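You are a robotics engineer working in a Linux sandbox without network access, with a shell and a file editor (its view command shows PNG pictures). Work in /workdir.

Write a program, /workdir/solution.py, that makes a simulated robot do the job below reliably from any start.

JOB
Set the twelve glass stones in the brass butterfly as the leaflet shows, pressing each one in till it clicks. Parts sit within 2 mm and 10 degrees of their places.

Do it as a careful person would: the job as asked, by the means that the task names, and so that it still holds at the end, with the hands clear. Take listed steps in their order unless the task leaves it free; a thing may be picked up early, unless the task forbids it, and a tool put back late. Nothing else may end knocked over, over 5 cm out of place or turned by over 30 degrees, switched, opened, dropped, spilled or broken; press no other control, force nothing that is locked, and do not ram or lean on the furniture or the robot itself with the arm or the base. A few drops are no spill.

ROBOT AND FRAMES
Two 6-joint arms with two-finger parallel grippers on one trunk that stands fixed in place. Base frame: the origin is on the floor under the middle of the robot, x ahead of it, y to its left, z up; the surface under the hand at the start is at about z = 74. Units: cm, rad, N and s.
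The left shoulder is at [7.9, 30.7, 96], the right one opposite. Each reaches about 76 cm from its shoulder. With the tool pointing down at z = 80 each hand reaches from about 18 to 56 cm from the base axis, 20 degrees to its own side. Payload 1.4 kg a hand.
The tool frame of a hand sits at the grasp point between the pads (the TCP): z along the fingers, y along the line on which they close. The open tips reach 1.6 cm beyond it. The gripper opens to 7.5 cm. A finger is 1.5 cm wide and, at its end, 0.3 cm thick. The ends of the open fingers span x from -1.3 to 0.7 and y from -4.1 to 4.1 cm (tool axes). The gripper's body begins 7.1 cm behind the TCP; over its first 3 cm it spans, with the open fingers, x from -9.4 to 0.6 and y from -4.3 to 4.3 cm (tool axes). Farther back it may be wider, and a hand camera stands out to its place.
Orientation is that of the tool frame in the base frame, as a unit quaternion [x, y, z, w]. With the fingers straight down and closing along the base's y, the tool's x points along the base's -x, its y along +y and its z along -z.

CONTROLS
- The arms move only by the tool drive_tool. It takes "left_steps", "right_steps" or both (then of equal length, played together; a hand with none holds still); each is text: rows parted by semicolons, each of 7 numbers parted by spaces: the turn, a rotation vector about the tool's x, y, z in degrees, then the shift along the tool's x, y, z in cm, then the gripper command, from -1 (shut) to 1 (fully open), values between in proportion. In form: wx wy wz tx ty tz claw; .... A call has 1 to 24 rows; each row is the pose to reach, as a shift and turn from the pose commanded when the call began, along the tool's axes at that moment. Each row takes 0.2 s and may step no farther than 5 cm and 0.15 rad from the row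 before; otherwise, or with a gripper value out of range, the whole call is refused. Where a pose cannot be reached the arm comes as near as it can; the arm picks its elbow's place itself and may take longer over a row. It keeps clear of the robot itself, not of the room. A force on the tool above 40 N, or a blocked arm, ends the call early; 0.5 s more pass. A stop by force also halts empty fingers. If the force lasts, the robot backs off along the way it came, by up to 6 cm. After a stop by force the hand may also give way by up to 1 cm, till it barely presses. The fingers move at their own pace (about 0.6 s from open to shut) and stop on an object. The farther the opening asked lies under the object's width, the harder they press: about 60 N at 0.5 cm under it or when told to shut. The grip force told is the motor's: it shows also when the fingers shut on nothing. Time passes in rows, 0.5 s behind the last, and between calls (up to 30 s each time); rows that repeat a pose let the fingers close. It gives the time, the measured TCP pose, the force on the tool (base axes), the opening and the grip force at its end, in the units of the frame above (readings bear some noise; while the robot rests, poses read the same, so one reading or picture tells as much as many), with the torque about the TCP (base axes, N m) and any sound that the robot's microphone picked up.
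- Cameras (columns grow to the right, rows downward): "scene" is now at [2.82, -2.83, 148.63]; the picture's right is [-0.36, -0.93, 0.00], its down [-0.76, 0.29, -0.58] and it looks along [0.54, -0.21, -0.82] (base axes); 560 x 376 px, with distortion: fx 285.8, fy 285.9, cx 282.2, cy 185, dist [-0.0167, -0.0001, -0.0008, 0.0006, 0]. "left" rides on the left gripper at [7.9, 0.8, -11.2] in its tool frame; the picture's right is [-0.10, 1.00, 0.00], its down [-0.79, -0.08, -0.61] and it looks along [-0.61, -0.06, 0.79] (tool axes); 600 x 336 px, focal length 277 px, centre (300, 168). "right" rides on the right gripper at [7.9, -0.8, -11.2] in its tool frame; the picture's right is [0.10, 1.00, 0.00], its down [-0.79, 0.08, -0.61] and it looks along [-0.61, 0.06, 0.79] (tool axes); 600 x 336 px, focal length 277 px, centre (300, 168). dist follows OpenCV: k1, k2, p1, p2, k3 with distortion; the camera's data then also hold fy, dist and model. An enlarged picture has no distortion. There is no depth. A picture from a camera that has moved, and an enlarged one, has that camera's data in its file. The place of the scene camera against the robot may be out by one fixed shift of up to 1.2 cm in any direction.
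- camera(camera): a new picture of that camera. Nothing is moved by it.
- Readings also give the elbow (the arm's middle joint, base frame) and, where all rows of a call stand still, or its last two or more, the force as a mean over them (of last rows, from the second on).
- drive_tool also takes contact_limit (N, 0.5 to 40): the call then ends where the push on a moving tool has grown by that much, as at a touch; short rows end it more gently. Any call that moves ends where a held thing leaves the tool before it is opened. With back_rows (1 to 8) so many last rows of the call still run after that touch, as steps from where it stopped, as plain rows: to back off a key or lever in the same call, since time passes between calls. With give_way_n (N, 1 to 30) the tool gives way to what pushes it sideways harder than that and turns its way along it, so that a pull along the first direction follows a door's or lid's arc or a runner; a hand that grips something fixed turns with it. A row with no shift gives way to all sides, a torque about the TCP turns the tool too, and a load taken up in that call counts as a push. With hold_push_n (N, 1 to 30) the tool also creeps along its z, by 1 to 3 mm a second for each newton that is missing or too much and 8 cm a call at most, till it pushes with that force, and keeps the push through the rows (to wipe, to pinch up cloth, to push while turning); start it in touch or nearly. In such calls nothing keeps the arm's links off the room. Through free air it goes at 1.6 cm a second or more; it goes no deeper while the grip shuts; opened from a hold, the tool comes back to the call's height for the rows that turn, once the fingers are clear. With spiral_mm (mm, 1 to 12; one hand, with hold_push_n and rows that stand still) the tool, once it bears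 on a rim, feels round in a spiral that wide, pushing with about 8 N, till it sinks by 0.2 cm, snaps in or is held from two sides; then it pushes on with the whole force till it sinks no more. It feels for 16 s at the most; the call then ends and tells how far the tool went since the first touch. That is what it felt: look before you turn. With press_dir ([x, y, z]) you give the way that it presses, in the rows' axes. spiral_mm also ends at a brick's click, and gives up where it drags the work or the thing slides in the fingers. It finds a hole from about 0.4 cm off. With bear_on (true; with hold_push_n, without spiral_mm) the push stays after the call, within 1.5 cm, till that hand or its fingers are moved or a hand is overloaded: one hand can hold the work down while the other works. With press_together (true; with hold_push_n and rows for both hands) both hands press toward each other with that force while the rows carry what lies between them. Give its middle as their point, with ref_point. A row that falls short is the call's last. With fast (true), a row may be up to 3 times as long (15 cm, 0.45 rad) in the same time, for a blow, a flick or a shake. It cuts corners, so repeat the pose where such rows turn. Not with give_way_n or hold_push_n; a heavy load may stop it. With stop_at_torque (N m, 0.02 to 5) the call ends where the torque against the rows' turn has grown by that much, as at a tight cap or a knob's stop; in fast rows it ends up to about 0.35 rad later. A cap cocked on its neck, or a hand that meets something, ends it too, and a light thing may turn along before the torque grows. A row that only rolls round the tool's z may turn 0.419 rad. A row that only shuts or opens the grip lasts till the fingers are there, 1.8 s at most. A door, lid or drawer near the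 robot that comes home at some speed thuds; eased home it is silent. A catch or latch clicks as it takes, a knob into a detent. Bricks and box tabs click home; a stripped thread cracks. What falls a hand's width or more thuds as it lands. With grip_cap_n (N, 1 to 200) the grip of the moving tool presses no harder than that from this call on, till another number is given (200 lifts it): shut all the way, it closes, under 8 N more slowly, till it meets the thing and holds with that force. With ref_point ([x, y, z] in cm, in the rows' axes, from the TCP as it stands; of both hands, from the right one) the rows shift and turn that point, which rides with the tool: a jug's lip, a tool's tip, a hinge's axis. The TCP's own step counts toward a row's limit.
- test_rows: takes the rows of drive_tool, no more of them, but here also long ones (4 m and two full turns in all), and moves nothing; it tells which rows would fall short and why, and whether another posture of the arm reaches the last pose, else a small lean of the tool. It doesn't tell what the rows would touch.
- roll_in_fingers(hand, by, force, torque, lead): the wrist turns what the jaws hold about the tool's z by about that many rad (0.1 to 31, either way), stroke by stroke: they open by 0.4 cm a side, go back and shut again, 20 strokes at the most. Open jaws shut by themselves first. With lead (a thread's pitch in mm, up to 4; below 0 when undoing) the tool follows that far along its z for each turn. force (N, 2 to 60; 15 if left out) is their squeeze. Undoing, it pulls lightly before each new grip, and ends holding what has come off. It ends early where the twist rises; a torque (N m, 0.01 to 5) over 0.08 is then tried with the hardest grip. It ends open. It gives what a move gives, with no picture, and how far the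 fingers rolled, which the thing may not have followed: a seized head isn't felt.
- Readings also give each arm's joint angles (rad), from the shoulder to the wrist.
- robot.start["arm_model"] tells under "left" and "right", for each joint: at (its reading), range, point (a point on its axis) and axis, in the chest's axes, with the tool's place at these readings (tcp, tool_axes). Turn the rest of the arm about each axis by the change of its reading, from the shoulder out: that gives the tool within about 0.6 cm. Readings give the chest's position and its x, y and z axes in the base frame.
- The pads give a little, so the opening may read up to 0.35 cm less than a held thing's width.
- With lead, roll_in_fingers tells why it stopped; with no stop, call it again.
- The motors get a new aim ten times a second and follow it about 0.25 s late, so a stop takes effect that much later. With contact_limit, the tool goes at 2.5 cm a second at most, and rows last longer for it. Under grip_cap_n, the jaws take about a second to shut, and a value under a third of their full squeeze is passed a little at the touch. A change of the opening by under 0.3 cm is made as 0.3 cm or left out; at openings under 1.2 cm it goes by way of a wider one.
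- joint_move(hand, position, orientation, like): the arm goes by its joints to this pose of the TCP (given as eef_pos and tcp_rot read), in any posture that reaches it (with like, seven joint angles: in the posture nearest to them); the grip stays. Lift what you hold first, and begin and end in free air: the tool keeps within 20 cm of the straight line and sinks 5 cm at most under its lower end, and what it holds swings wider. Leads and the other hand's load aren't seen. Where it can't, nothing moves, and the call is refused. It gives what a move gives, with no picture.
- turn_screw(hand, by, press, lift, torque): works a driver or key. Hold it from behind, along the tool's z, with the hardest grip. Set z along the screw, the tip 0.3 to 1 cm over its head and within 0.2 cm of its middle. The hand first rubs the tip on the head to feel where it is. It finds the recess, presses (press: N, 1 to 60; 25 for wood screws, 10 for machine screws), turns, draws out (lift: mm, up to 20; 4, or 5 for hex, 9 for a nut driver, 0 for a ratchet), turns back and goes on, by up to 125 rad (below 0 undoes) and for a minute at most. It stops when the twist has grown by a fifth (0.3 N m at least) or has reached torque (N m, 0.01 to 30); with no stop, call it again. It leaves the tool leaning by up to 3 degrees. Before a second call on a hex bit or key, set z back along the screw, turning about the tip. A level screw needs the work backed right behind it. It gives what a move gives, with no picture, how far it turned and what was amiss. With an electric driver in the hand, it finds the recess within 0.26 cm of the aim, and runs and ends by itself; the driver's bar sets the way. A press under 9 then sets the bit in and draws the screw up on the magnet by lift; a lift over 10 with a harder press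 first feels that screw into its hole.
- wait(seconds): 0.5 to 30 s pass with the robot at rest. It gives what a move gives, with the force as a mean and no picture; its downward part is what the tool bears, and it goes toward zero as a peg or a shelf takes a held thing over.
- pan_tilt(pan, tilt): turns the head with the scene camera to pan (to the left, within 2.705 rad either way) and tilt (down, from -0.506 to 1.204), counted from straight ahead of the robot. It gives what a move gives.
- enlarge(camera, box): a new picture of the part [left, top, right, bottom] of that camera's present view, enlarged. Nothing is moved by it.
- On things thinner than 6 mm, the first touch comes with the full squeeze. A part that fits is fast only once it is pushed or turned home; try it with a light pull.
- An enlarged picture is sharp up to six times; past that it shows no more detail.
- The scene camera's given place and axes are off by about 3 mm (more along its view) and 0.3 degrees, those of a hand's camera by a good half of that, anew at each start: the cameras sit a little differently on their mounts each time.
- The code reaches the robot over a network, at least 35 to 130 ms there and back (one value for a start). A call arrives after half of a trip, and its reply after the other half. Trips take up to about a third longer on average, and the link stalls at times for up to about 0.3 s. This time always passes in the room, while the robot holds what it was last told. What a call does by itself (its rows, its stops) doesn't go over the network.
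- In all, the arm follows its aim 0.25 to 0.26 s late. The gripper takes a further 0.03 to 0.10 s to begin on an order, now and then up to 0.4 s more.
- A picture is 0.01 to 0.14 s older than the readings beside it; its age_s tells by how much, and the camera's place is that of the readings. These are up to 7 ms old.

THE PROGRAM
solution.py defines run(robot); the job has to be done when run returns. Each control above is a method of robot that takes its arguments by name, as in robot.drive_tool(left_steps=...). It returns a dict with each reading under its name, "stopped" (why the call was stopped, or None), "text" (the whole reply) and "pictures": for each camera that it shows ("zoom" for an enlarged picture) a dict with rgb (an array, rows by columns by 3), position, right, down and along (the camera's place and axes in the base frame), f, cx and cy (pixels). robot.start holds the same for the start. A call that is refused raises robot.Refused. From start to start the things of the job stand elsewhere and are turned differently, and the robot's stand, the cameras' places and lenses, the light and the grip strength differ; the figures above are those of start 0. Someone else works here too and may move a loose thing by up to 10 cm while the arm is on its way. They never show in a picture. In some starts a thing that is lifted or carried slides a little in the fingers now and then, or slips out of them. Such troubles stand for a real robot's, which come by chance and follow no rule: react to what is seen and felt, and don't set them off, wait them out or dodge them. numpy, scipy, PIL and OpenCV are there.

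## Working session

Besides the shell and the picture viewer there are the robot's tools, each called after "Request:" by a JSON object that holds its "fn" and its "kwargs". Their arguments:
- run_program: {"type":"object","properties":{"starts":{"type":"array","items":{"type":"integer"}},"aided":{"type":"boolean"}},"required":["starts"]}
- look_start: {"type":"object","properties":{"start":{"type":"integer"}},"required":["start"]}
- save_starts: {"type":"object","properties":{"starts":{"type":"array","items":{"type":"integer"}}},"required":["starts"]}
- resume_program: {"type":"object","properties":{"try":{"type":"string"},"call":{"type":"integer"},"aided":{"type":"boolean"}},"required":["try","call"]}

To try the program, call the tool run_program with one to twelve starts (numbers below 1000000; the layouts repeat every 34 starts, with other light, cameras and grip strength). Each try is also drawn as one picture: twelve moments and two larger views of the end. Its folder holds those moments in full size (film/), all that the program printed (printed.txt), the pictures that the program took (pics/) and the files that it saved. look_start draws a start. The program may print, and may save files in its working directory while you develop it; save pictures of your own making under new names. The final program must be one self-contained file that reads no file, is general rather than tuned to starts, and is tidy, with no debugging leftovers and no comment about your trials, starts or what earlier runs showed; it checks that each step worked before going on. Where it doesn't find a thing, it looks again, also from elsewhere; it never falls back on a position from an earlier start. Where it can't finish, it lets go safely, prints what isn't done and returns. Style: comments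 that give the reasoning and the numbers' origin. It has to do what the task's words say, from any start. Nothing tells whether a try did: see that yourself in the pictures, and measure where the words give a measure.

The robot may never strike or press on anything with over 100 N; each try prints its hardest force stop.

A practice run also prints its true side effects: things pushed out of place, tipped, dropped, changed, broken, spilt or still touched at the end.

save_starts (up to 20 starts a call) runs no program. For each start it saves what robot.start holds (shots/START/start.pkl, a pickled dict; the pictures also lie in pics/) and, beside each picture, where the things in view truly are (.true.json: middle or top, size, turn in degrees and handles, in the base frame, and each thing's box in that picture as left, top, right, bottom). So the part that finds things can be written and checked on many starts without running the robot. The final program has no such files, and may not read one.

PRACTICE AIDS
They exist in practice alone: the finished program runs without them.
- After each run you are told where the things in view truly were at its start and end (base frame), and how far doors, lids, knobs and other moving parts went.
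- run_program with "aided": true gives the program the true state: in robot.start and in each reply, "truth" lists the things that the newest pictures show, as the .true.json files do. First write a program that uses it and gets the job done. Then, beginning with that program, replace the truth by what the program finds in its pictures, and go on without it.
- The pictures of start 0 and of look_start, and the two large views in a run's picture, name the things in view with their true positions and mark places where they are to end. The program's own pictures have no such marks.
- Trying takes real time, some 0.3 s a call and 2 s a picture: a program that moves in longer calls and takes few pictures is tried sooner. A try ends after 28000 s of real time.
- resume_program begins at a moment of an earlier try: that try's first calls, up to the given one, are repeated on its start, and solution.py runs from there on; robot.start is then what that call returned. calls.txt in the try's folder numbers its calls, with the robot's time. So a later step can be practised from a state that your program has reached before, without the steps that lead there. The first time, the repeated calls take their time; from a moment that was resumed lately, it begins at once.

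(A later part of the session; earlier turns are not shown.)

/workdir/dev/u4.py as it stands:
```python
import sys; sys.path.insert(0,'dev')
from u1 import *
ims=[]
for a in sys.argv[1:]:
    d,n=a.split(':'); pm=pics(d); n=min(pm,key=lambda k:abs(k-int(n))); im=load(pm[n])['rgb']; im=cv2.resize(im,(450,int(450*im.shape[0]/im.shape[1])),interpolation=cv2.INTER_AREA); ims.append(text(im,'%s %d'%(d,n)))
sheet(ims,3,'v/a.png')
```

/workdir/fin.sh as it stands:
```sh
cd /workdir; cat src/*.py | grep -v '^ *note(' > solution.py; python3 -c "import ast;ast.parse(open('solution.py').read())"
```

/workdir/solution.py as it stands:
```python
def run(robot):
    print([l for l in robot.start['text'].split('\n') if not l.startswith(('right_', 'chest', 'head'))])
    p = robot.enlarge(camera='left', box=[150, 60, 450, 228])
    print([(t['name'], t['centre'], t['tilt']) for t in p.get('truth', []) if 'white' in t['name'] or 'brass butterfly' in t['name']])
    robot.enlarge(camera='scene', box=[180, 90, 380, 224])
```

Request:
{"fn": "resume_program", "kwargs": {"try": "047_start161", "call": 595, "aided": true}}

```text
start 161: the program ran to its end; ended at 999 s after 2 calls; force stops 0; side effects: fly stone12 is still touched; picture: runs/048_start161/film.png
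truly, at the start (base frame, cm): brass butterfly middle [58.3, -13.8, 74.3], turned 91.0 degrees; oval purple stone middle [44.2, -17.2, 75.5], turned 116.0 degrees; long black stone middle [46.6, 8.9, 74.7], turned 167.0 degrees; large round blue stone middle [32.7, 7.0, 75.1], turned -15.0 degrees; large round blue stone middle [32.7, -13.1, 75.3], turned -102.0 degrees; square pink stone middle [60.4, -12.5, 75.3], turned 25.0 degrees; square pink stone middle [49.0, -18.6, 74.7], turned 26.0 degrees; medium round red stone middle [52.3, 7.1, 74.7], turned 101.0 degrees; medium round red stone middle [55.1, 2.3, 74.7], turned 39.0 degrees; six-sided green stone middle [45.5, 17.0, 74.7], turned 68.0 degrees; six-sided green stone middle [35.0, -27.3, 74.7], turned -161.0 degrees; small round white stone middle [65.5, 1.9, 74.7], turned -77.0 degrees; small round white stone middle [53.9, 11.0, 74.7], turned 117.0 degrees; beige bead board middle [39.4, -5.0, 74.4], turned -91.0 degrees; bracelet box middle [49.7, -34.5, 74.9], turned -4.0 degrees; brass candle holder middle [43.7, 27.5, 75.6], turned -90.0 degrees
truly, at the end (base frame, cm): brass butterfly middle [56.7, -15.9, 74.3], turned 93.0 degrees; oval purple stone middle [54.6, -16.0, 75.0], turned 93.0 degrees; long black stone middle [59.6, -15.8, 75.0], turned 93.0 degrees; large round blue stone middle [53.3, -10.8, 75.0], turned -156.0 degrees; large round blue stone middle [53.8, -21.2, 75.0], turned 3.0 degrees; square pink stone middle [50.2, -6.9, 75.1], turned -88.0 degrees; square pink stone middle [51.0, -25.4, 75.1], turned 2.0 degrees; medium round red stone middle [54.0, -6.7, 75.0], turned 92.0 degrees; medium round red stone middle [54.8, -25.3, 75.0], turned 3.0 degrees; six-sided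 green stone middle [60.2, -11.3, 75.0], turned 32.0 degrees; six-sided green stone middle [60.6, -20.1, 75.0], turned -147.0 degrees; small round white stone middle [63.8, -22.4, 75.0], turned -131.0 degrees; small round white stone middle [64.1, -7.5, 75.1], turned 117.0 degrees; butterfly leaflet middle [79.9, -2.6, 87.3], turned -90.0 degrees; beige bead board middle [39.2, -5.0, 74.4], turned -91.0 degrees; bracelet box middle [49.7, -34.5, 74.9], turned -4.0 degrees
truly, parts that move: pink mailer left front ear turns from 90 (shut) to 0 (open) degrees: -0 at the start, -0 to -0 on the way, -0 at the end; pink mailer left outer wall turns from 90 (shut) to 0 (open) degrees: -0 at the start, -0 to -0 on the way, -0 at the end; pink mailer left inner wall turns from 90 (shut) to 0 (open) degrees: -0 at the start, -0 to -0 on the way, -0 at the end; pink mailer left wall top turns from 90 (shut) to 0 (open) degrees: -0 at the start, -0 to -0 on the way, -0 at the end; pink mailer left lid wing turns from 90 (shut) to 0 (open) degrees: 0 at the start, 0 to 0 on the way, 0 at the end
['time_s: 998.6', 'left_eef_pos: [62.95, -7.92, 76.95]', 'left_tcp_rot: [0.213, 0.841, -0.116, 0.483]', 'left_force: [-6.2, 5.5, 3.8]', 'left_wrist_torque: [0.0, 0.08, 0.0]', 'left_grip_width: 1.27', 'left_finger_force: 59.8', 'left_joint angles: [0.611, 1.272, 0.0, 0.979, -0.147, 1.681, 0.051]', 'left_elbow: [28.31, 14.38, 103.71]', "left joints allow a turn about the tool's z of: [2.094, -1.92]", 'stops so far: 1', 'stopped in row 4 (left hand): the arm was blocked; the commanded pose is now the measured one']
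[('brass butterfly', [56.7, -15.9, 74.3], 0), ('small round white stone', [63.8, -22.4, 75.0], 0), ('small round white stone', [64.2, -7.5, 75.1], 5)]
```

View /workdir/v/a.png

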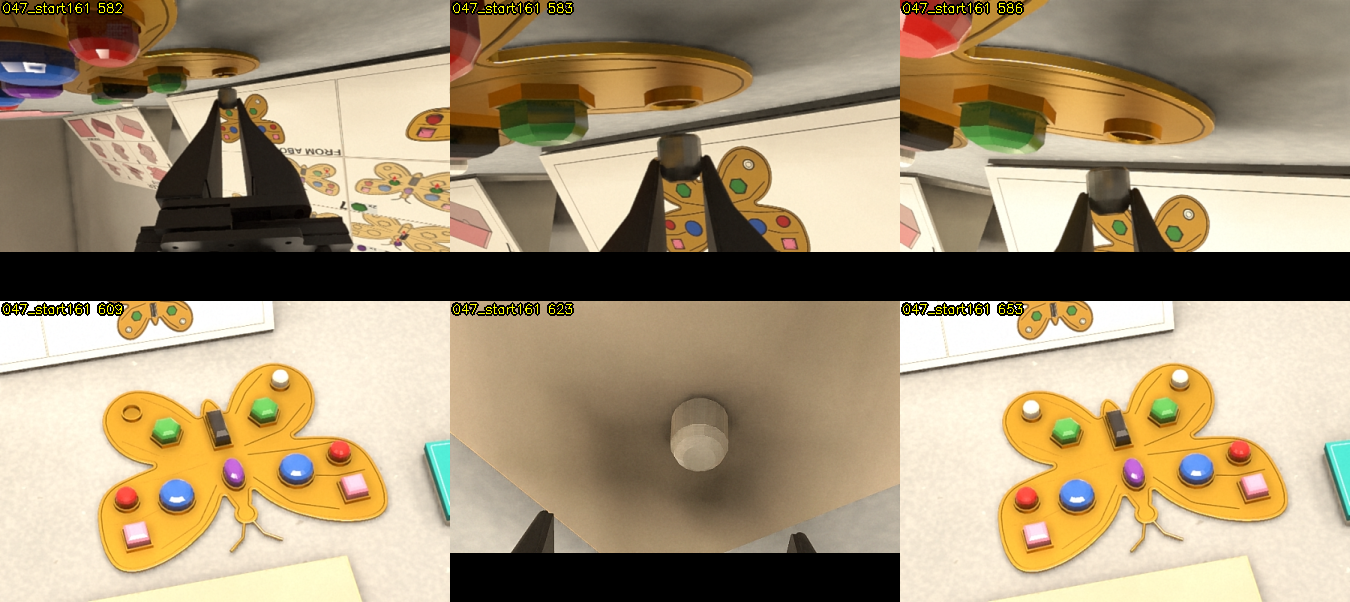

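```bash
cd /workdir; sh fin.sh; cmp solution.py /tmp/solution_047.py && echo same
```

```text
same
```

Request:
{"fn": "run_program", "kwargs": {"starts": [136,137,138,139,140,141,142,143,144,145,147,148]}}

```text
start 136: the program ran to its end; ended at 980 s after 648 calls; force stops 0; side effects: none; picture: runs/049_start136/film.png
truly, at the start (base frame, cm): brass butterfly middle [63.3, -16.1, 74.3], turned -91.0 degrees; oval purple stone middle [62.9, -7.9, 74.9], turned 46.0 degrees; long black stone middle [60.3, -15.9, 75.4], turned 51.0 degrees; large round blue stone middle [41.9, 9.9, 74.7], turned 93.0 degrees; large round blue stone middle [62.9, 3.9, 74.7], turned 162.0 degrees; square pink stone middle [43.9, -29.1, 75.5], turned -11.0 degrees; square pink stone middle [39.7, -28.5, 75.5], turned 105.0 degrees; medium round red stone middle [67.2, -10.6, 75.3], turned 22.0 degrees; six-sided green stone middle [31.2, -7.4, 74.7], turned -92.0 degrees; six-sided green stone middle [48.8, -23.4, 74.7], turned 99.0 degrees; small round white stone middle [32.6, -14.6, 74.7], turned -93.0 degrees; small round white stone middle [48.9, -19.3, 74.7], turned 40.0 degrees; brass candle holder middle [43.7, 33.4, 75.6], turned -90.0 degrees; beige bead board middle [39.7, -13.0, 74.4], turned -90.0 degrees; brass candle holder middle [43.7, 28.1, 75.6], turned -90.0 degrees; ladybird figure middle [49.7, 33.4, 77.4], turned -90.0 degrees
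truly, at the end (base frame, cm): brass butterfly middle [63.0, -16.8, 74.3], turned -93.0 degrees; oval purple stone middle [65.1, -16.9, 75.0], turned 87.0 degrees; long black stone middle [60.2, -16.6, 75.0], turned 86.0 degrees; large round blue stone middle [65.9, -22.1, 75.0], turned 19.0 degrees; large round blue stone middle [66.4, -11.7, 75.0], turned 109.0 degrees; square pink stone middle [69.6, -7.8, 75.1], turned -5.0 degrees; square pink stone middle [68.6, -26.4, 75.1], turned 87.0 degrees; medium round red stone middle [65.8, -7.6, 75.0], turned 18.0 degrees; medium round red stone middle [64.8, -26.2, 75.0], turned 20.0 degrees; six-sided green stone middle [59.1, -21.0, 75.0], turned -153.0 degrees; six-sided green stone middle [59.6, -12.2, 75.0], turned 87.0 degrees; small round white stone middle [56.6, -9.6, 75.0], turned 65.0 degrees; small round white stone middle [55.9, -23.2, 75.0], turned 19.0 degrees; pink mailer left front ear middle [36.5, -62.8, 74.1], turned to -0.0 degrees (shut 90.0, open 0.0); pink mailer front wall middle [36.4, -73.0, 74.1], turned to 0.0 degrees (shut 90.0, open 0.0); pink mailer left inner wall middle [44.7, -54.6, 74.1], turned to -0.0 degrees (shut 90.0, open 0.0)
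truly, parts that move: pink mailer left inner wall turns from 90 (shut) to 0 (open) degrees: -0 at the start, -0 to -0 on the way, -0 at the end; pink mailer left wall top turns from 90 (shut) to 0 (open) degrees: -0 at the start, -0 to -0 on the way, -0 at the end; pink mailer left outer wall turns from 90 (shut) to 0 (open) degrees: -0 at the start, -0 to -0 on the way, -0 at the end; pink mailer left front ear turns from 90 (shut) to 0 (open) degrees: -0 at the start, -0 to -0 on the way, -0 at the end; pink mailer front wall turns from 90 (shut) to 0 (open) degrees: 0 at the start, 0 to 0 on the way, 0 at the end; pink mailer left lid wing turns from 90 (shut) to 0 (open) degrees: 0 at the start, 0 to 0 on the way, 0 at the end
All twelve stones are set.

start 137: the program ran to its end; ended at 755 s after 510 calls; force stops 0; side effects: none; picture: runs/049_start137/film.png
truly, at the start (base frame, cm): brass butterfly middle [49.8, -16.5, 74.3], turned 89.0 degrees; oval purple stone middle [40.4, 2.8, 74.7], turned -19.0 degrees; long black stone middle [47.6, 7.4, 74.7], turned 54.0 degrees; large round blue stone middle [42.7, 17.9, 74.7], turned -126.0 degrees; large round blue stone middle [25.2, 12.7, 75.5], turned -68.0 degrees; square pink stone middle [27.3, 6.4, 75.5], turned 97.0 degrees; square pink stone middle [35.9, -2.8, 75.0], turned -4.0 degrees; medium round red stone middle [61.8, -4.0, 74.7], turned 84.0 degrees; medium round red stone middle [40.8, -4.8, 74.9], turned -147.0 degrees; six-sided green stone middle [39.9, -20.9, 74.7], turned 106.0 degrees; six-sided green stone middle [31.8, -0.6, 75.5], turned -36.0 degrees; small round white stone middle [46.6, -6.9, 75.4], turned -30.0 degrees; small round white stone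 middle [32.8, -9.1, 75.5], turned -44.0 degrees; bracelet box middle [39.7, -34.5, 74.9], turned -4.0 degrees; brass candle holder middle [33.7, 43.4, 75.6], turned -90.0 degrees; ladybird figure middle [39.7, 43.4, 77.4], turned -90.0 degrees
truly, at the end (base frame, cm): brass butterfly middle [49.8, -16.6, 74.3], turned 89.0 degrees; oval purple stone middle [47.7, -16.5, 75.0], turned -92.0 degrees; long black stone middle [52.7, -16.6, 75.0], turned -91.0 degrees; large round blue stone middle [46.5, -21.7, 75.0], turned 178.0 degrees; large round blue stone middle [46.8, -11.3, 75.0], turned -114.0 degrees; square pink stone middle [43.9, -7.1, 75.1], turned -2.0 degrees; square pink stone middle [43.4, -25.7, 75.1], turned -2.0 degrees; medium round red stone middle [47.7, -7.2, 75.0], turned 111.0 degrees; medium round red stone middle [47.2, -25.8, 75.0], turned -114.0 degrees; six-sided green stone middle [53.4, -21.1, 75.0], turned 88.0 degrees; six-sided green stone middle [53.6, -12.3, 75.0], turned -31.0 degrees; small round white stone middle [56.4, -23.5, 75.0], turned -24.0 degrees; small round white stone middle [56.7, -9.9, 75.0], turned -68.0 degrees; pink mailer left front ear middle [26.5, -52.8, 74.1], turned to -0.0 degrees (shut 90.0, open 0.0); pink mailer front wall middle [26.4, -63.0, 74.1], turned to 0.0 degrees (shut 90.0, open 0.0); pink mailer left outer wall middle [34.7, -51.5, 74.1], turned to -0.0 degrees (shut 90.0, open 0.0)
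truly, parts that move: pink mailer left front ear turns from 90 (shut) to 0 (open) degrees: -0 at the start, -0 to -0 on the way, -0 at the end; pink mailer left outer wall turns from 90 (shut) to 0 (open) degrees: -0 at the start, -0 to -0 on the way, -0 at the end; pink mailer left wall top turns from 90 (shut) to 0 (open) degrees: -0 at the start, -0 to -0 on the way, -0 at the end; pink mailer front wall turns from 90 (shut) to 0 (open) degrees: 0 at the start, 0 to 0 on the way, 0 at the end; pink mailer left inner wall turns from 90 (shut) to 0 (open) degrees: -0 at the start, -0 to -0 on the way, -0 at the end; pink mailer left lid wing turns from 90 (shut) to 0 (open) degrees: 0 at the start, 0 to 0 on the way, 0 at the end; pink mailer left back ear turns from 90 (shut) to 0 (open) degrees: 0 at the start, 0 to 0 on the way, 0 at the end
All twelve stones are set.

start 138: the program ran to its end; ended at 813 s after 512 calls; force stops 0; side effects: none; picture: runs/049_start138/film.png
truly, at the start (base frame, cm): brass butterfly middle [55.5, -16.0, 74.3], turned 99.0 degrees; oval purple stone middle [54.5, 5.0, 74.7], turned 38.0 degrees; long black stone middle [46.8, -25.2, 74.9], turned 85.0 degrees; large round blue stone middle [45.9, 3.2, 74.7], turned -133.0 degrees; large round blue stone middle [37.4, 10.8, 74.7], turned -91.0 degrees; square pink stone middle [32.2, -35.8, 75.0], turned -78.0 degrees; square pink stone middle [28.4, -23.1, 75.5], turned -77.0 degrees; medium round red stone middle [42.4, 11.0, 74.7], turned 102.0 degrees; medium round red stone middle [56.6, -14.3, 75.3], turned -22.0 degrees; six-sided green stone middle [57.1, -6.0, 74.9], turned -10.0 degrees; six-sided green stone middle [38.1, 5.8,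 74.7], turned -101.0 degrees; small round white stone middle [30.8, 18.4, 74.7], turned 99.0 degrees; beige bead board middle [33.0, -16.7, 74.4], turned -91.0 degrees; brass candle holder middle [38.7, 33.4, 75.6], turned -90.0 degrees; ladybird figure middle [44.7, 33.4, 77.4], turned -90.0 degrees; brass candle holder middle [38.7, 28.1, 75.6], turned -90.0 degrees
truly, at the end (base frame, cm): brass butterfly middle [55.2, -16.1, 74.3], turned 101.0 degrees; oval purple stone middle [53.1, -16.5, 75.0], turned -80.0 degrees; long black stone middle [58.0, -15.5, 75.0], turned 100.0 degrees; large round blue stone middle [53.0, -21.8, 75.0], turned -169.0 degrees; large round blue stone middle [51.1, -11.5, 75.0], turned -125.0 degrees; square pink stone middle [50.8, -26.3, 75.1], turned 11.0 degrees; square pink stone middle [47.4, -8.1, 75.1], turned -81.0 degrees; medium round red stone middle [51.1, -7.4, 75.0], turned 78.0 degrees; medium round red stone middle [54.6, -25.6, 75.0], turned -125.0 degrees; six-sided green stone middle [59.6, -19.7, 75.0], turned -19.0 degrees; six-sided green stone middle [57.9, -11.1, 75.0], turned -80.0 degrees; small round white stone middle [63.1, -21.5, 75.0], turned 33.0 degrees; small round white stone middle [60.5, -8.1, 75.0], turned 145.0 degrees; pink mailer left front ear middle [31.5, -62.8, 74.1], turned to -0.0 degrees (shut 90.0, open 0.0); pink mailer left inner wall middle [39.7, -54.6, 74.1], turned to -0.0 degrees (shut 90.0, open 0.0); pink mailer left wall top middle [39.7, -58.0, 74.1], turned to -0.0 degrees (shut 90.0, open 0.0)
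truly, parts that move: pink mailer left front ear turns from 90 (shut) to 0 (open) degrees: -0 at the start, -0 to -0 on the way, -0 at the end; pink mailer left inner wall turns from 90 (shut) to 0 (open) degrees: -0 at the start, -0 to -0 on the way, -0 at the end; pink mailer front wall turns from 90 (shut) to 0 (open) degrees: 0 at the start, 0 to 0 on the way, 0 at the end; pink mailer left wall top turns from 90 (shut) to 0 (open) degrees: -0 at the start, -0 to -0 on the way, -0 at the end; pink mailer left outer wall turns from 90 (shut) to 0 (open) degrees: -0 at the start, -0 to -0 on the way, -0 at the end
All twelve stones are set.

start 139: the program ran to its end; ended at 937 s after 617 calls; force stops 0; side effects: none; picture: runs/049_start139/film.png
truly, at the start (base frame, cm): brass butterfly middle [46.0, -6.2, 74.3], turned 178.0 degrees; oval purple stone middle [21.4, 1.5, 75.5], turned 34.0 degrees; long black stone middle [47.6, -12.9, 74.6], turned 2.0 degrees; large round blue stone middle [30.4, 13.7, 74.7], turned -49.0 degrees; large round blue stone middle [23.2, -17.0, 75.5], turned -75.0 degrees; square pink stone middle [50.2, -11.6, 75.3], turned -27.0 degrees; square pink stone middle [38.8, -2.2, 75.0], turned -58.0 degrees; medium round red stone middle [33.7, -19.6, 74.7], turned 81.0 degrees; medium round red stone middle [36.2, -15.3, 75.0], turned 85.0 degrees; six-sided green stone middle [47.3, 6.7, 74.7], turned -64.0 degrees; small round white stone middle [37.8, 5.7, 74.7], turned -164.0 degrees; small round white stone middle [47.8, -24.5, 74.7], turned 154.0 degrees; daisy figure middle [34.7, 22.5, 77.1], turned -90.0 degrees; cream candle middle [40.7, 22.5, 77.9], turned -90.0 degrees; brass candle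 holder middle [28.7, 22.5, 75.6], turned -90.0 degrees; fir figure middle [34.7, 27.8, 77.5], turned -90.0 degrees
truly, at the end (base frame, cm): brass butterfly middle [45.8, -6.4, 74.3], turned 178.0 degrees; oval purple stone middle [45.7, -8.6, 75.0], turned -2.0 degrees; long black stone middle [45.9, -3.6, 75.0], turned 178.0 degrees; large round blue stone middle [40.5, -9.4, 75.0], turned -92.0 degrees; large round blue stone middle [50.9, -9.7, 75.0], turned -114.0 degrees; square pink stone middle [54.9, -12.8, 75.1], turned -91.0 degrees; square pink stone middle [36.3, -12.3, 75.1], turned -92.0 degrees; medium round red stone middle [36.4, -8.5, 75.0], turned 88.0 degrees; medium round red stone middle [55.0, -9.0, 75.0], turned -1.0 degrees; six-sided green stone middle [50.3, -2.9, 75.0], turned -62.0 degrees; six-sided green stone middle [41.5, -2.6, 75.0], turned -62.0 degrees; small round white stone middle [52.8, 0.2, 75.0], turned 179.0 degrees; small round white stone middle [39.2, 0.5, 75.0], turned -160.0 degrees; pink mailer left front ear middle [21.5, -57.8, 74.1], turned to -0.0 degrees (shut 90.0, open 0.0); pink mailer left wall top middle [29.7, -53.0, 74.1], turned to -0.0 degrees (shut 90.0, open 0.0); pink mailer left outer wall middle [29.7, -56.5, 74.1], turned to -0.0 degrees (shut 90.0, open 0.0)
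truly, parts that move: pink mailer left front ear turns from 90 (shut) to 0 (open) degrees: -0 at the start, -0 to -0 on the way, -0 at the end; pink mailer left inner wall turns from 90 (shut) to 0 (open) degrees: -0 at the start, -0 to -0 on the way, -0 at the end; pink mailer front wall turns from 90 (shut) to 0 (open) degrees: 0 at the start, 0 to 0 on the way, 0 at the end; pink mailer left outer wall turns from 90 (shut) to 0 (open) degrees: -0 at the start, -0 to -0 on the way, -0 at the end; pink mailer left wall top turns from 90 (shut) to 0 (open) degrees: -0 at the start, -0 to -0 on the way, -0 at the end; pink mailer left lid wing turns from 90 (shut) to 0 (open) degrees: 0 at the start, 0 to 0 on the way, 0 at the end
Looking afresh: the green stone is no longer where it was seen.
All twelve stones are set.

start 140: the program ran to its end; ended at 726 s after 481 calls; force stops 0; side effects: none; picture: runs/049_start140/film.png
truly, at the start (base frame, cm): brass butterfly middle [52.2, -19.1, 74.3], turned -89.0 degrees; oval purple stone middle [26.5, -19.4, 75.5], turned -65.0 degrees; long black stone middle [45.5, -1.9, 74.7], turned 144.0 degrees; large round blue stone middle [26.9, 0.0, 75.5], turned 16.0 degrees; large round blue stone middle [36.4, 7.2, 75.2], turned 98.0 degrees; square pink stone middle [33.5, -7.5, 75.5], turned -70.0 degrees; square pink stone middle [61.7, 3.3, 74.7], turned 99.0 degrees; medium round red stone middle [48.8, 9.6, 74.7], turned 61.0 degrees; medium round red stone middle [34.2, -13.8, 75.5], turned 136.0 degrees; six-sided green stone middle [44.6, -24.4, 75.2], turned 21.0 degrees; six-sided green stone middle [31.3, -35.1, 74.7], turned 4.0 degrees; small round white stone middle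 [24.1, -30.0, 74.7], turned -177.0 degrees; small round white stone middle [35.9, 15.6, 74.7], turned 2.0 degrees; beige bead board middle [29.7, -8.0, 74.4], turned -90.0 degrees; brass candle holder middle [33.7, 22.5, 75.6], turned -90.0 degrees; bracelet box middle [39.7, -39.5, 74.9], turned -4.0 degrees
truly, at the end (base frame, cm): brass butterfly middle [52.1, -19.2, 74.3], turned -89.0 degrees; oval purple stone middle [54.3, -19.1, 75.0], turned -89.0 degrees; long black stone middle [49.3, -19.2, 75.0], turned 91.0 degrees; large round blue stone middle [55.4, -24.3, 75.0], turned -21.0 degrees; large round blue stone middle [55.2, -13.9, 75.0], turned 114.0 degrees; square pink stone middle [58.5, -28.4, 75.1], turned -89.0 degrees; square pink stone middle [58.1, -9.8, 75.1], turned 1.0 degrees; medium round red stone middle [54.3, -9.8, 75.0], turned 46.0 degrees; medium round red stone middle [54.7, -28.4, 75.0], turned 113.0 degrees; six-sided green stone middle [48.4, -14.9, 75.0], turned 31.0 degrees; six-sided green stone middle [48.6, -23.6, 75.0], turned 31.0 degrees; small round white stone middle [45.3, -12.5, 75.0], turned 159.0 degrees; small round white stone middle [45.5, -26.1, 75.0], turned -44.0 degrees; pink mailer left front ear middle [26.5, -57.8, 74.1], turned to -0.0 degrees (shut 90.0, open 0.0); pink mailer front wall middle [26.4, -68.0, 74.1], turned to 0.0 degrees (shut 90.0, open 0.0); pink mailer left outer wall middle [34.7, -56.5, 74.1], turned to -0.0 degrees (shut 90.0, open 0.0)
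truly, parts that move: pink mailer left front ear turns from 90 (shut) to 0 (open) degrees: -0 at the start, -0 to -0 on the way, -0 at the end; pink mailer left outer wall turns from 90 (shut) to 0 (open) degrees: -0 at the start, -0 to -0 on the way, -0 at the end; pink mailer left wall top turns from 90 (shut) to 0 (open) degrees: -0 at the start, -0 to -0 on the way, -0 at the end; pink mailer front wall turns from 90 (shut) to 0 (open) degrees: 0 at the start, 0 to 0 on the way, 0 at the end; pink mailer left inner wall turns from 90 (shut) to 0 (open) degrees: -0 at the start, -0 to -0 on the way, -0 at the end; pink mailer left lid wing turns from 90 (shut) to 0 (open) degrees: 0 at the start, 0 to 0 on the way, 0 at the end
Looking afresh: the black stone is not where it was seen.
All twelve stones are set.

start 141: the program ran to its end; ended at 1048 s after 701 calls; force stops 1, the hardest at 40 N; side effects: none; picture: runs/049_start141/film.png
truly, at the start (base frame, cm): brass butterfly middle [55.5, 3.8, 74.3], turned -105.0 degrees; oval purple stone middle [61.6, -7.2, 75.1], turned -135.0 degrees; long black stone middle [57.9, -15.5, 74.7], turned 158.0 degrees; large round blue stone middle [27.3, -24.6, 75.1], turned -169.0 degrees; large round blue stone middle [53.2, -8.7, 74.7], turned -64.0 degrees; square pink stone middle [25.6, -16.4, 74.7], turned -101.0 degrees; square pink stone middle [31.5, 23.9, 74.7], turned 22.0 degrees; medium round red stone middle [27.7, -11.5, 75.0], turned 133.0 degrees; medium round red stone middle [45.7, -3.7, 74.9], turned -167.0 degrees; six-sided green stone middle [40.0, 14.5, 74.7], turned 55.0 degrees; six-sided green stone middle [27.7, -3.7, 75.1], turned 145.0 degrees; small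 round white stone middle [46.1, -15.0, 74.7], turned 22.0 degrees; small round white stone middle [53.9, -15.0, 74.7], turned -88.0 degrees; brass candle holder middle [38.7, 22.5, 75.6], turned -90.0 degrees; daisy figure middle [44.7, 22.5, 77.1], turned -90.0 degrees; beige bead board middle [34.6, -9.4, 74.4], turned -91.0 degrees
truly, at the end (base frame, cm): brass butterfly middle [54.8, 3.6, 74.3], turned -104.0 degrees; oval purple stone middle [56.9, 3.1, 75.0], turned -103.0 degrees; long black stone middle [52.0, 4.3, 75.0], turned -105.0 degrees; large round blue stone middle [56.6, -2.2, 75.0], turned -81.0 degrees; large round blue stone middle [59.1, 7.9, 75.0], turned -36.0 degrees; square pink stone middle [58.6, -6.9, 75.1], turned -103.0 degrees; square pink stone middle [63.0, 11.2, 75.1], turned 76.0 degrees; medium round red stone middle [54.9, -6.0, 75.0], turned 121.0 degrees; medium round red stone middle [59.3, 12.1, 75.0], turned -149.0 degrees; six-sided green stone middle [52.3, 8.8, 75.0], turned 16.0 degrees; six-sided green stone middle [50.2, 0.2, 75.0], turned 16.0 degrees; small round white stone middle [49.8, 11.8, 75.0], turned 30.0 degrees; small round white stone middle [46.6, -1.4, 75.0], turned -81.0 degrees; pink mailer left front ear middle [31.5, -57.8, 74.1], turned to -0.0 degrees (shut 90.0, open 0.0); pink mailer front wall middle [31.4, -68.0, 74.1], turned to 0.0 degrees (shut 90.0, open 0.0); pink mailer left wall top middle [39.7, -53.0, 74.1], turned to -0.0 degrees (shut 90.0, open 0.0)
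truly, parts that move: pink mailer left front ear turns from 90 (shut) to 0 (open) degrees: -0 at the start, -0 to -0 on the way, -0 at the end; pink mailer front wall turns from 90 (shut) to 0 (open) degrees: 0 at the start, 0 to 0 on the way, 0 at the end; pink mailer left outer wall turns from 90 (shut) to 0 (open) degrees: -0 at the start, -0 to -0 on the way, -0 at the end; pink mailer left inner wall turns from 90 (shut) to 0 (open) degrees: -0 at the start, -0 to -0 on the way, -0 at the end; pink mailer left wall top turns from 90 (shut) to 0 (open) degrees: -0 at the start, -0 to -0 on the way, -0 at the end
Looking afresh: the blue stone does not click in.
Looking afresh: stopped in row 1 (right hand): the force on the tool passed its limit at 40 N (the readings are from after the stop); the commanded pose is now the measured one.
All twelve stones are set.

start 142: the program ran to its end; ended at 977 s after 656 calls; force stops 0; side effects: none; picture: runs/049_start142/film.png
truly, at the start (base frame, cm): brass butterfly middle [63.4, -20.3, 74.3], turned 90.0 degrees; oval purple stone middle [34.5, -41.9, 74.7], turned -145.0 degrees; long black stone middle [66.0, -13.2, 75.0], turned 1.0 degrees; large round blue stone middle [40.5, -22.8, 75.5], turned 169.0 degrees; large round blue stone middle [32.2, -21.6, 74.7], turned -10.0 degrees; square pink stone middle [49.4, 1.7, 75.1], turned 25.0 degrees; square pink stone middle [50.9, -19.6, 74.7], turned 155.0 degrees; medium round red stone middle [30.8, -7.3, 74.7], turned -2.0 degrees; medium round red stone middle [40.1, -36.2, 74.7], turned -163.0 degrees; six-sided green stone middle [44.2, -31.6, 75.5], turned -173.0 degrees; six-sided green stone middle [63.9, -19.5,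 75.3], turned 41.0 degrees; small round white stone middle [60.3, -15.2, 75.0], turned -52.0 degrees; small round white stone middle [55.9, -22.4, 74.7], turned -117.0 degrees; brass candle holder middle [43.7, 12.5, 75.6], turned -90.0 degrees; beige bead board middle [42.1, -14.0, 74.4], turned -90.0 degrees; brass candle holder middle [43.7, 17.8, 75.6], turned -90.0 degrees
truly, at the end (base frame, cm): brass butterfly middle [63.1, -20.9, 74.3], turned 90.0 degrees; oval purple stone middle [61.0, -20.9, 75.0], turned -90.0 degrees; long black stone middle [66.0, -20.9, 75.0], turned -90.0 degrees; large round blue stone middle [60.0, -26.1, 75.0], turned -180.0 degrees; large round blue stone middle [59.9, -15.7, 75.0], turned -22.0 degrees; square pink stone middle [56.9, -11.6, 75.1], turned 0.0 degrees; square pink stone middle [57.0, -30.2, 75.1], turned -180.0 degrees; medium round red stone middle [60.7, -11.6, 75.0], turned -23.0 degrees; medium round red stone middle [60.8, -30.2, 75.0], turned -134.0 degrees; six-sided green stone middle [66.7, -16.5, 75.0], turned -150.0 degrees; six-sided green stone middle [66.8, -25.3, 75.0], turned 90.0 degrees; small round white stone middle [69.9, -27.7, 75.0], turned 158.0 degrees; small round white stone middle [69.8, -14.1, 75.0], turned 2.0 degrees; pink mailer left front ear middle [36.5, -67.7, 74.1], turned to -0.0 degrees (shut 90.0, open 0.0); pink mailer left inner wall middle [44.7, -59.6, 74.1], turned to -0.0 degrees (shut 90.0, open 0.0); pink mailer left wall top middle [44.7, -63.0, 74.1], turned to -0.0 degrees (shut 90.0, open 0.0)
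truly, parts that move: pink mailer left front ear turns from 90 (shut) to 0 (open) degrees: -0 at the start, -0 to -0 on the way, -0 at the end; pink mailer left inner wall turns from 90 (shut) to 0 (open) degrees: -0 at the start, -0 to -0 on the way, -0 at the end; pink mailer left wall top turns from 90 (shut) to 0 (open) degrees: -0 at the start, -0 to -0 on the way, -0 at the end; pink mailer left outer wall turns from 90 (shut) to 0 (open) degrees: -0 at the start, -0 to -0 on the way, -0 at the end
All twelve stones are set.

start 143: the program ran to its end; ended at 604 s after 437 calls; force stops 0; side effects: none; picture: runs/049_start143/film.png
truly, at the start (base frame, cm): brass butterfly middle [47.8, -26.9, 74.3], turned -93.0 degrees; oval purple stone middle [39.2, -34.9, 75.0], turned -9.0 degrees; long black stone middle [31.5, -23.4, 75.5], turned 169.0 degrees; large round blue stone middle [53.3, -5.1, 74.7], turned 131.0 degrees; large round blue stone middle [43.1, 4.6, 74.7], turned 35.0 degrees; square pink stone middle [30.4, 1.1, 75.5], turned -101.0 degrees; square pink stone middle [43.5, -13.4, 74.7], turned 37.0 degrees; medium round red stone middle [42.5, -20.5, 75.3], turned -116.0 degrees; medium round red stone middle [47.9, -2.3, 74.7], turned 106.0 degrees; six-sided green stone middle [28.9, -35.5, 74.7], turned -64.0 degrees; six-sided green stone middle [22.5, 0.2, 74.7], turned 27.0 degrees; small round white stone middle [57.0, -11.8, 74.7], turned 17.0 degrees; small round white stone middle [38.4, -9.1, 74.7], turned 84.0 degrees; ladybird figure middle [39.7, 33.4, 77.4], turned -90.0 degrees; brass candle holder middle [33.7, 33.4, 75.6], turned -90.0 degrees; brass candle holder middle [33.7, 28.1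, 75.6], turned -90.0 degrees
truly, at the end (base frame, cm): brass butterfly middle [47.4, -27.2, 74.3], turned -92.0 degrees; oval purple stone middle [49.6, -27.3, 75.0], turned -91.0 degrees; long black stone middle [44.6, -27.1, 75.0], turned 88.0 degrees; large round blue stone middle [50.7, -22.1, 75.0], turned 111.0 degrees; large round blue stone middle [50.4, -32.5, 75.0], turned -1.0 degrees; square pink stone middle [53.3, -36.7, 75.1], turned 179.0 degrees; square pink stone middle [53.8, -18.1, 75.1], turned -2.0 degrees; medium round red stone middle [50.0, -18.0, 75.0], turned -70.0 degrees; medium round red stone middle [49.5, -36.6, 75.0], turned 66.0 degrees; six-sided green stone middle [43.9, -22.7, 75.0], turned -32.0 degrees; six-sided green stone middle [43.6, -31.5, 75.0], turned 28.0 degrees; small round white stone middle [40.5, -33.8, 75.0], turned -2.0 degrees; small round white stone middle [40.9, -20.2, 75.0], turned 64.0 degrees; pink mailer left front ear middle [26.5, -62.7, 74.1], turned to -0.0 degrees (shut 90.0, open 0.0); pink mailer left inner wall middle [34.7, -54.6, 74.1], turned to -0.0 degrees (shut 90.0, open 0.0); pink mailer left wall top middle [34.7, -58.0, 74.1], turned to -0.0 degrees (shut 90.0, open 0.0)
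truly, parts that move: pink mailer left front ear turns from 90 (shut) to 0 (open) degrees: -0 at the start, -0 to -0 on the way, -0 at the end; pink mailer left inner wall turns from 90 (shut) to 0 (open) degrees: -0 at the start, -0 to -0 on the way, -0 at the end; pink mailer left wall top turns from 90 (shut) to 0 (open) degrees: -0 at the start, -0 to -0 on the way, -0 at the end; pink mailer left lid wing turns from 90 (shut) to 0 (open) degrees: 0 at the start, 0 to 0 on the way, 0 at the end
Looking afresh: the green stone is not where it was seen.
All twelve stones are set.

start 144: the program ran to its end; ended at 815 s after 532 calls; force stops 0; side effects: none; picture: runs/049_start144/film.png
truly, at the start (base frame, cm): brass butterfly middle [55.1, -25.2, 74.3], turned 87.0 degrees; oval purple stone middle [48.9, -5.1, 74.7], turned -28.0 degrees; long black stone middle [26.0, -29.7, 74.6], turned 44.0 degrees; large round blue stone middle [53.2, 2.9, 74.7], turned 107.0 degrees; large round blue stone middle [56.5, -5.3, 74.7], turned -105.0 degrees; square pink stone middle [33.4, -19.9, 75.5], turned -34.0 degrees; square pink stone middle [43.5, -5.7, 74.7], turned -41.0 degrees; medium round red stone middle [39.9, -7.7, 75.0], turned -170.0 degrees; medium round red stone middle [47.5, 6.0, 74.7], turned -127.0 degrees; six-sided green stone middle [32.9, -46.1, 74.7], turned -176.0 degrees; six-sided green stone middle [49.0, -28.3, 75.0], turned -175.0 degrees; small round white stone middle [32.8, 7.5, 74.7], turned -55.0 degrees; small round white stone middle [28.8, 8.3, 74.7], turned 24.0 degrees; beige bead board middle [33.4, -14.7, 74.4], turned -88.0 degrees; brass candle holder middle [38.7, 33.4, 75.6], turned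 -90.0 degrees; ladybird figure middle [44.7, 33.4, 77.4], turned -90.0 degrees
truly, at the end (base frame, cm): brass butterfly middle [54.9, -25.4, 74.3], turned 86.0 degrees; oval purple stone middle [52.7, -25.2, 75.0], turned -94.0 degrees; long black stone middle [57.7, -25.5, 75.0], turned 86.0 degrees; large round blue stone middle [52.1, -20.0, 75.0], turned 41.0 degrees; large round blue stone middle [51.4, -30.3, 75.0], turned -116.0 degrees; square pink stone middle [48.2, -34.2, 75.1], turned -93.0 degrees; square pink stone middle [49.3, -15.7, 75.1], turned -94.0 degrees; medium round red stone middle [52.0, -34.5, 75.0], turned 177.0 degrees; medium round red stone middle [53.1, -15.9, 75.0], turned -161.0 degrees; six-sided green stone middle [58.8, -21.2, 75.0], turned -93.0 degrees; six-sided green stone middle [58.3, -30.0, 75.0], turned -154.0 degrees; small round white stone middle [61.2, -32.6, 75.0], turned -116.0 degrees; small round white stone middle [62.1, -19.0, 75.0], turned -26.0 degrees; pink mailer left front ear middle [31.5, -62.8, 74.1], turned to -0.0 degrees (shut 90.0, open 0.0); pink mailer left inner wall middle [39.7, -54.6, 74.1], turned to -0.0 degrees (shut 90.0, open 0.0); pink mailer left wall top middle [39.7, -58.0, 74.1], turned to -0.0 degrees (shut 90.0, open 0.0)
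truly, parts that move: pink mailer left inner wall turns from 90 (shut) to 0 (open) degrees: -0 at the start, -0 to -0 on the way, -0 at the end; pink mailer left wall top turns from 90 (shut) to 0 (open) degrees: -0 at the start, -0 to -0 on the way, -0 at the end; pink mailer left outer wall turns from 90 (shut) to 0 (open) degrees: -0 at the start, -0 to -0 on the way, -0 at the end; pink mailer left front ear turns from 90 (shut) to 0 (open) degrees: -0 at the start, -0 to -0 on the way, -0 at the end; pink mailer front wall turns from 90 (shut) to 0 (open) degrees: 0 at the start, 0 to 0 on the way, 0 at the end
All twelve stones are set.

start 145: the program ran to its end; ended at 699 s after 478 calls; force stops 0; side effects: none; picture: runs/049_start145/film.png
truly, at the start (base frame, cm): brass butterfly middle [45.1, -26.8, 74.3], turned 95.0 degrees; oval purple stone middle [48.7, -9.0, 74.7], turned -1.0 degrees; long black stone middle [47.1, -16.9, 74.9], turned 20.0 degrees; large round blue stone middle [46.3, -0.7, 74.7], turned 66.0 degrees; large round blue stone middle [41.3, -23.2, 75.4], turned -45.0 degrees; square pink stone middle [35.1, -5.2, 74.7], turned -27.0 degrees; square pink stone middle [32.0, -28.7, 74.7], turned -41.0 degrees; medium round red stone middle [33.5, -22.6, 74.7], turned -49.0 degrees; medium round red stone middle [29.9, -39.0, 74.7], turned 97.0 degrees; six-sided green stone middle [34.9, 10.6, 74.7], turned 107.0 degrees; six-sided green stone middle [43.4, -9.2, 74.7], turned 19.0 degrees; small round white stone middle [26.1, 0.8, 75.5], turned -57.0 degrees; small round white stone middle [40.5, -3.6, 74.7], turned -92.0 degrees; daisy figure middle [34.7, 17.5, 77.1], turned -90.0 degrees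; brass candle holder middle [28.7, 17.5, 75.6], turned -90.0 degrees; beige bead board middle [22.7, -9.7, 74.4], turned -90.0 degrees
truly, at the end (base frame, cm): brass butterfly middle [44.8, -26.9, 74.3], turned 93.0 degrees; oval purple stone middle [42.7, -27.0, 75.0], turned -87.0 degrees; long black stone middle [47.6, -26.7, 75.0], turned 93.0 degrees; large round blue stone middle [41.3, -21.9, 75.0], turned 48.0 degrees; large round blue stone middle [42.0, -32.3, 75.0], turned -64.0 degrees; square pink stone middle [38.1, -18.0, 75.1], turned -87.0 degrees; square pink stone middle [39.2, -36.5, 75.1], turned 4.0 degrees; medium round red stone middle [41.9, -17.7, 75.0], turned 71.0 degrees; medium round red stone middle [43.0, -36.3, 75.0], turned 139.0 degrees; six-sided green stone middle [48.2, -22.3, 75.0], turned 94.0 degrees; six-sided green stone middle [48.7, -31.1, 75.0], turned -27.0 degrees; small round white stone middle [51.1, -19.7, 75.0], turned -87.0 degrees; small round white stone middle [52.0, -33.3, 75.0], turned -131.0 degrees; pink mailer left front ear middle [21.5, -62.8, 74.1], turned to -0.0 degrees (shut 90.0, open 0.0); pink mailer left inner wall middle [29.7, -54.6, 74.1], turned to -0.0 degrees (shut 90.0, open 0.0); pink mailer left wall top middle [29.7, -58.0, 74.1], turned to -0.0 degrees (shut 90.0, open 0.0)
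truly, parts that move: pink mailer left wall top turns from 90 (shut) to 0 (open) degrees: -0 at the start, -0 to -0 on the way, -0 at the end; pink mailer left inner wall turns from 90 (shut) to 0 (open) degrees: -0 at the start, -0 to -0 on the way, -0 at the end; pink mailer left outer wall turns from 90 (shut) to 0 (open) degrees: -0 at the start, -0 to -0 on the way, -0 at the end; pink mailer left front ear turns from 90 (shut) to 0 (open) degrees: -0 at the start, -0 to -0 on the way, -0 at the end; pink mailer left lid wing turns from 90 (shut) to 0 (open) degrees: 0 at the start, 0 to 0 on the way, 0 at the end
Looking afresh: the red stone is not where it was seen.
All twelve stones are set.

start 147: the program ran to its end; ended at 846 s after 595 calls; force stops 0; side effects: none; picture: runs/049_start147/film.png
truly, at the start (base frame, cm): brass butterfly middle [56.2, -18.3, 74.3], turned -93.0 degrees; oval purple stone middle [26.8, -20.9, 74.7], turned 118.0 degrees; long black stone middle [41.3, -6.8, 75.5], turned 140.0 degrees; large round blue stone middle [35.8, 2.8, 75.2], turned 3.0 degrees; large round blue stone middle [29.9, 8.9, 74.7], turned 104.0 degrees; square pink stone middle [55.6, 4.4, 74.7], turned -110.0 degrees; square pink stone middle [31.9, -23.7, 75.5], turned 86.0 degrees; medium round red stone middle [49.3, -36.9, 74.7], turned -42.0 degrees; medium round red stone middle [42.1, -40.6, 74.7], turned -84.0 degrees; six-sided green stone middle [33.0, -5.9, 75.5], turned -143.0 degrees; six-sided green stone middle [42.1, -14.2, 75.5], turned 12.0 degrees; small round white stone middle [47.9, -41.1, 74.7], turned 107.0 degrees; small round white stone middle [52.7, -13.4, 75.0], turned 165.0 degrees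; beige bead board middle [36.8, -16.0, 74.4], turned -93.0 degrees; brass candle holder middle [38.7, 12.5, 75.6], turned -90.0 degrees; daisy figure middle [44.7, 12.5, 77.1], turned -90.0 degrees
truly, at the end (base frame, cm): brass butterfly middle [56.1, -18.9, 74.3], turned -94.0 degrees; oval purple stone middle [58.3, -19.0, 75.0], turned 86.0 degrees; long black stone middle [53.3, -18.7, 75.0], turned 85.0 degrees; large round blue stone middle [59.7, -13.9, 75.0], turned -72.0 degrees; large round blue stone middle [58.9, -24.3, 75.0], turned 63.0 degrees; square pink stone middle [63.0, -10.1, 75.1], turned 176.0 degrees; square pink stone middle [61.6, -28.6, 75.1], turned -4.0 degrees; medium round red stone middle [59.2, -9.8, 75.0], turned -26.0 degrees; medium round red stone middle [57.8, -28.3, 75.0], turned -71.0 degrees; six-sided green stone middle [52.2, -23.0, 75.0], turned 146.0 degrees; six-sided green stone middle [52.8, -14.2, 75.0], turned 25.0 degrees; small round white stone middle [48.9, -25.2, 75.0], turned 108.0 degrees; small round white stone middle [49.9, -11.6, 75.0], turned 175.0 degrees; pink mailer left front ear middle [31.5, -67.8, 74.1], turned to -0.0 degrees (shut 90.0, open 0.0); pink mailer left inner wall middle [39.7, -59.6, 74.1], turned to -0.0 degrees (shut 90.0, open 0.0); pink mailer left wall top middle [39.7, -63.0, 74.1], turned to -0.0 degrees (shut 90.0, open 0.0)
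truly, parts that move: pink mailer left inner wall turns from 90 (shut) to 0 (open) degrees: -0 at the start, -0 to -0 on the way, -0 at the end; pink mailer left wall top turns from 90 (shut) to 0 (open) degrees: -0 at the start, -0 to -0 on the way, -0 at the end; pink mailer left outer wall turns from 90 (shut) to 0 (open) degrees: -0 at the start, -0 to -0 on the way, -0 at the end; pink mailer left front ear turns from 90 (shut) to 0 (open) degrees: -0 at the start, -0 to -0 on the way, -0 at the end
All twelve stones are set.

start 148: the program ran to its end; ended at 737 s after 481 calls; force stops 0; side effects: none; picture: runs/049_start148/film.png
truly, at the start (base frame, cm): brass butterfly middle [50.8, -8.6, 74.3], turned -179.0 degrees; oval purple stone middle [21.3, -21.4, 74.7], turned -81.0 degrees; long black stone middle [29.3, 4.0, 75.5], turned 171.0 degrees; large round blue stone middle [57.8, 4.0, 74.7], turned 2.0 degrees; large round blue stone middle [30.3, -2.8, 75.5], turned 81.0 degrees; square pink stone middle [41.2, -17.1, 75.2], turned -63.0 degrees; square pink stone middle [32.0, -29.4, 75.5], turned -42.0 degrees; medium round red stone middle [25.7, 9.4, 74.7], turned 139.0 degrees; medium round red stone middle [42.3, -21.9, 74.7], turned -106.0 degrees; six-sided green stone middle [49.9, 8.1, 74.7], turned -126.0 degrees; six-sided green stone middle [36.2, -35.7, 74.7], turned -35.0 degrees; small round white stone middle [50.7, -24.4, 74.7], turned -42.0 degrees; small round white stone middle [56.1, -8.1, 75.0], turned -105.0 degrees; daisy figure middle [39.7, 17.5, 77.1], turned -90.0 degrees; brass candle holder middle [33.7, 17.5, 75.6], turned -90.0 degrees; cream candle middle [45.7, 17.5, 77.9],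 turned -90.0 degrees
truly, at the end (base frame, cm): brass butterfly middle [50.6, -9.0, 74.3], turned -177.0 degrees; oval purple stone middle [50.7, -11.2, 75.0], turned -177.0 degrees; long black stone middle [50.5, -6.2, 75.0], turned -178.0 degrees; large round blue stone middle [55.9, -11.9, 75.0], turned -19.0 degrees; large round blue stone middle [45.5, -12.4, 75.0], turned 47.0 degrees; square pink stone middle [60.2, -14.7, 75.1], turned 3.0 degrees; square pink stone middle [41.6, -15.6, 75.1], turned 2.0 degrees; medium round red stone middle [41.4, -11.8, 75.0], turned 92.0 degrees; medium round red stone middle [60.0, -10.9, 75.0], turned -88.0 degrees; six-sided green stone middle [54.8, -5.2, 75.0], turned -177.0 degrees; six-sided green stone middle [46.0, -5.6, 75.0], turned 2.0 degrees; small round white stone middle [43.5, -2.6, 75.0], turned 2.0 degrees; small round white stone middle [57.1, -2.0, 75.0], turned -88.0 degrees; pink mailer left front ear middle [26.5, -62.8, 74.1], turned to -0.0 degrees (shut 90.0, open 0.0); pink mailer left inner wall middle [34.7, -54.6, 74.1], turned to -0.0 degrees (shut 90.0, open 0.0); pink mailer left wall top middle [34.7, -58.0, 74.1], turned to -0.0 degrees (shut 90.0, open 0.0)
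truly, parts that move: pink mailer left front ear turns from 90 (shut) to 0 (open) degrees: -0 at the start, -0 to -0 on the way, -0 at the end; pink mailer left inner wall turns from 90 (shut) to 0 (open) degrees: -0 at the start, -0 to -0 on the way, -0 at the end; pink mailer left wall top turns from 90 (shut) to 0 (open) degrees: -0 at the start, -0 to -0 on the way, -0 at the end
All twelve stones are set.
```

```bash
cd /workdir; grep -n 'joint_move' runs/049_start141/calls.txt; n=$(grep 'joint_move' runs/049_start141/calls.txt | head -1 | cut -d' ' -f1); awk -v a=$((n-150)) -v b=$((n+70)) '$1>=a && $1<=b {d=$2-p; p=$2; printf "%s%s%s ", $1, substr($4,1,1), (substr($4,1,1)=="d" && d>4.5 && NR>a ? "("int(d+.5)")":"")} END{print ""}' runs/049_start141/calls.txt
```

```text
283:283 415.3 s joint_move
133d 134e 135e 136d 137e 138e 139d 140e 141e 142d 143d 144d(5) 145d 146d 147d 148d 149e 150e 151d 152e 153e 154t 155d 156d(5) 157d 158d 159d 160d 161d 162d(6) 163d 164e 165e 166e 167e 168e 169e 170e 171e 172e 173e 174e 175e 176e 177e 178d(6) 179d 180e 181d 182e 183d 184e 185d 186e 187d 188e 189t 190d 191e 192t 193d 194d 195e 196d 197d 198d 199e 200d 201d 202d 203e 204e 205d 206e 207e 208d 209d 210d(5) 211d 212d 213d 214d 215d 216d 217d(6) 218d 219t 220d(6) 221d 222e 223t 224d 225d 226e 227d 228d 229d 230e 231t 232d 233d 234d 235d 236d 237d 238d 239d 240d 241e 242e 243d 244d 245d 246d 247d 248d 249d 250d 251d 252d 253d 254d(6) 255d 256e 257e 258e 259e 260e 261e 262e 263e 264e 265e 266e 267e 268t 269d(5) 270e 271t 272d 273d 274e 275d 276d 277d 278d 279d 280d 281d 282d 283j 284d 285d 286d 287d(6) 288d 289e 290e 291e 292e 293e 294e 295e 296e 297e 298e 299e 300e 301t 302d(5) 303e 304t 305d(5) 306d 307e 308d 309d 310d 311d 312d 313d 314d 315e 316d 317d(5) 318d 319e 320e 321d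 322e 323e 324d 325d 326d 327d(5) 328d 329d 330d 331d 332d 333d 334d(5) 335d 336t 337d(5) 338e 339t 340d 341d 342e 343d 344d 345d 346d 347d 348d 349e 350d 351d(5) 352d 353e 
```

```bash
cd /workdir; python3 dev/u4.py 049_start141:135 049_start141:141 049_start141:153 049_start141:242 049_start141:257 049_start141:270 049_start141:274 049_start141:290 049_start141:307; sed -n 272,287p runs/049_start141/calls.txt | awk '{printf "%s:%s%s ", $1,$2,substr($4,1,1)} END{print ""}'
cat > solution.py <<'E'
def run(robot):
    print([l for l in robot.start['text'].split('\n') if not l.startswith(('left_', 'chest', 'head'))])
    p = robot.enlarge(camera='right', box=[150, 60, 450, 228])
    print([(t['name'], t['centre'], t['tilt']) for t in p.get('truth', []) if 'stone' in t['name'] or 'brass butterfly' in t['name']])
E
```

```text
272:401.2d 273:402.4d 274:402.5e 275:405.0d 276:406.4d 277:407.8d 278:409.2d 279:410.7d 280:412.2d 281:413.6d 282:414.5d 283:415.3j 284:416.7d 285:417.9d 286:419.9d 287:425.4d 
```

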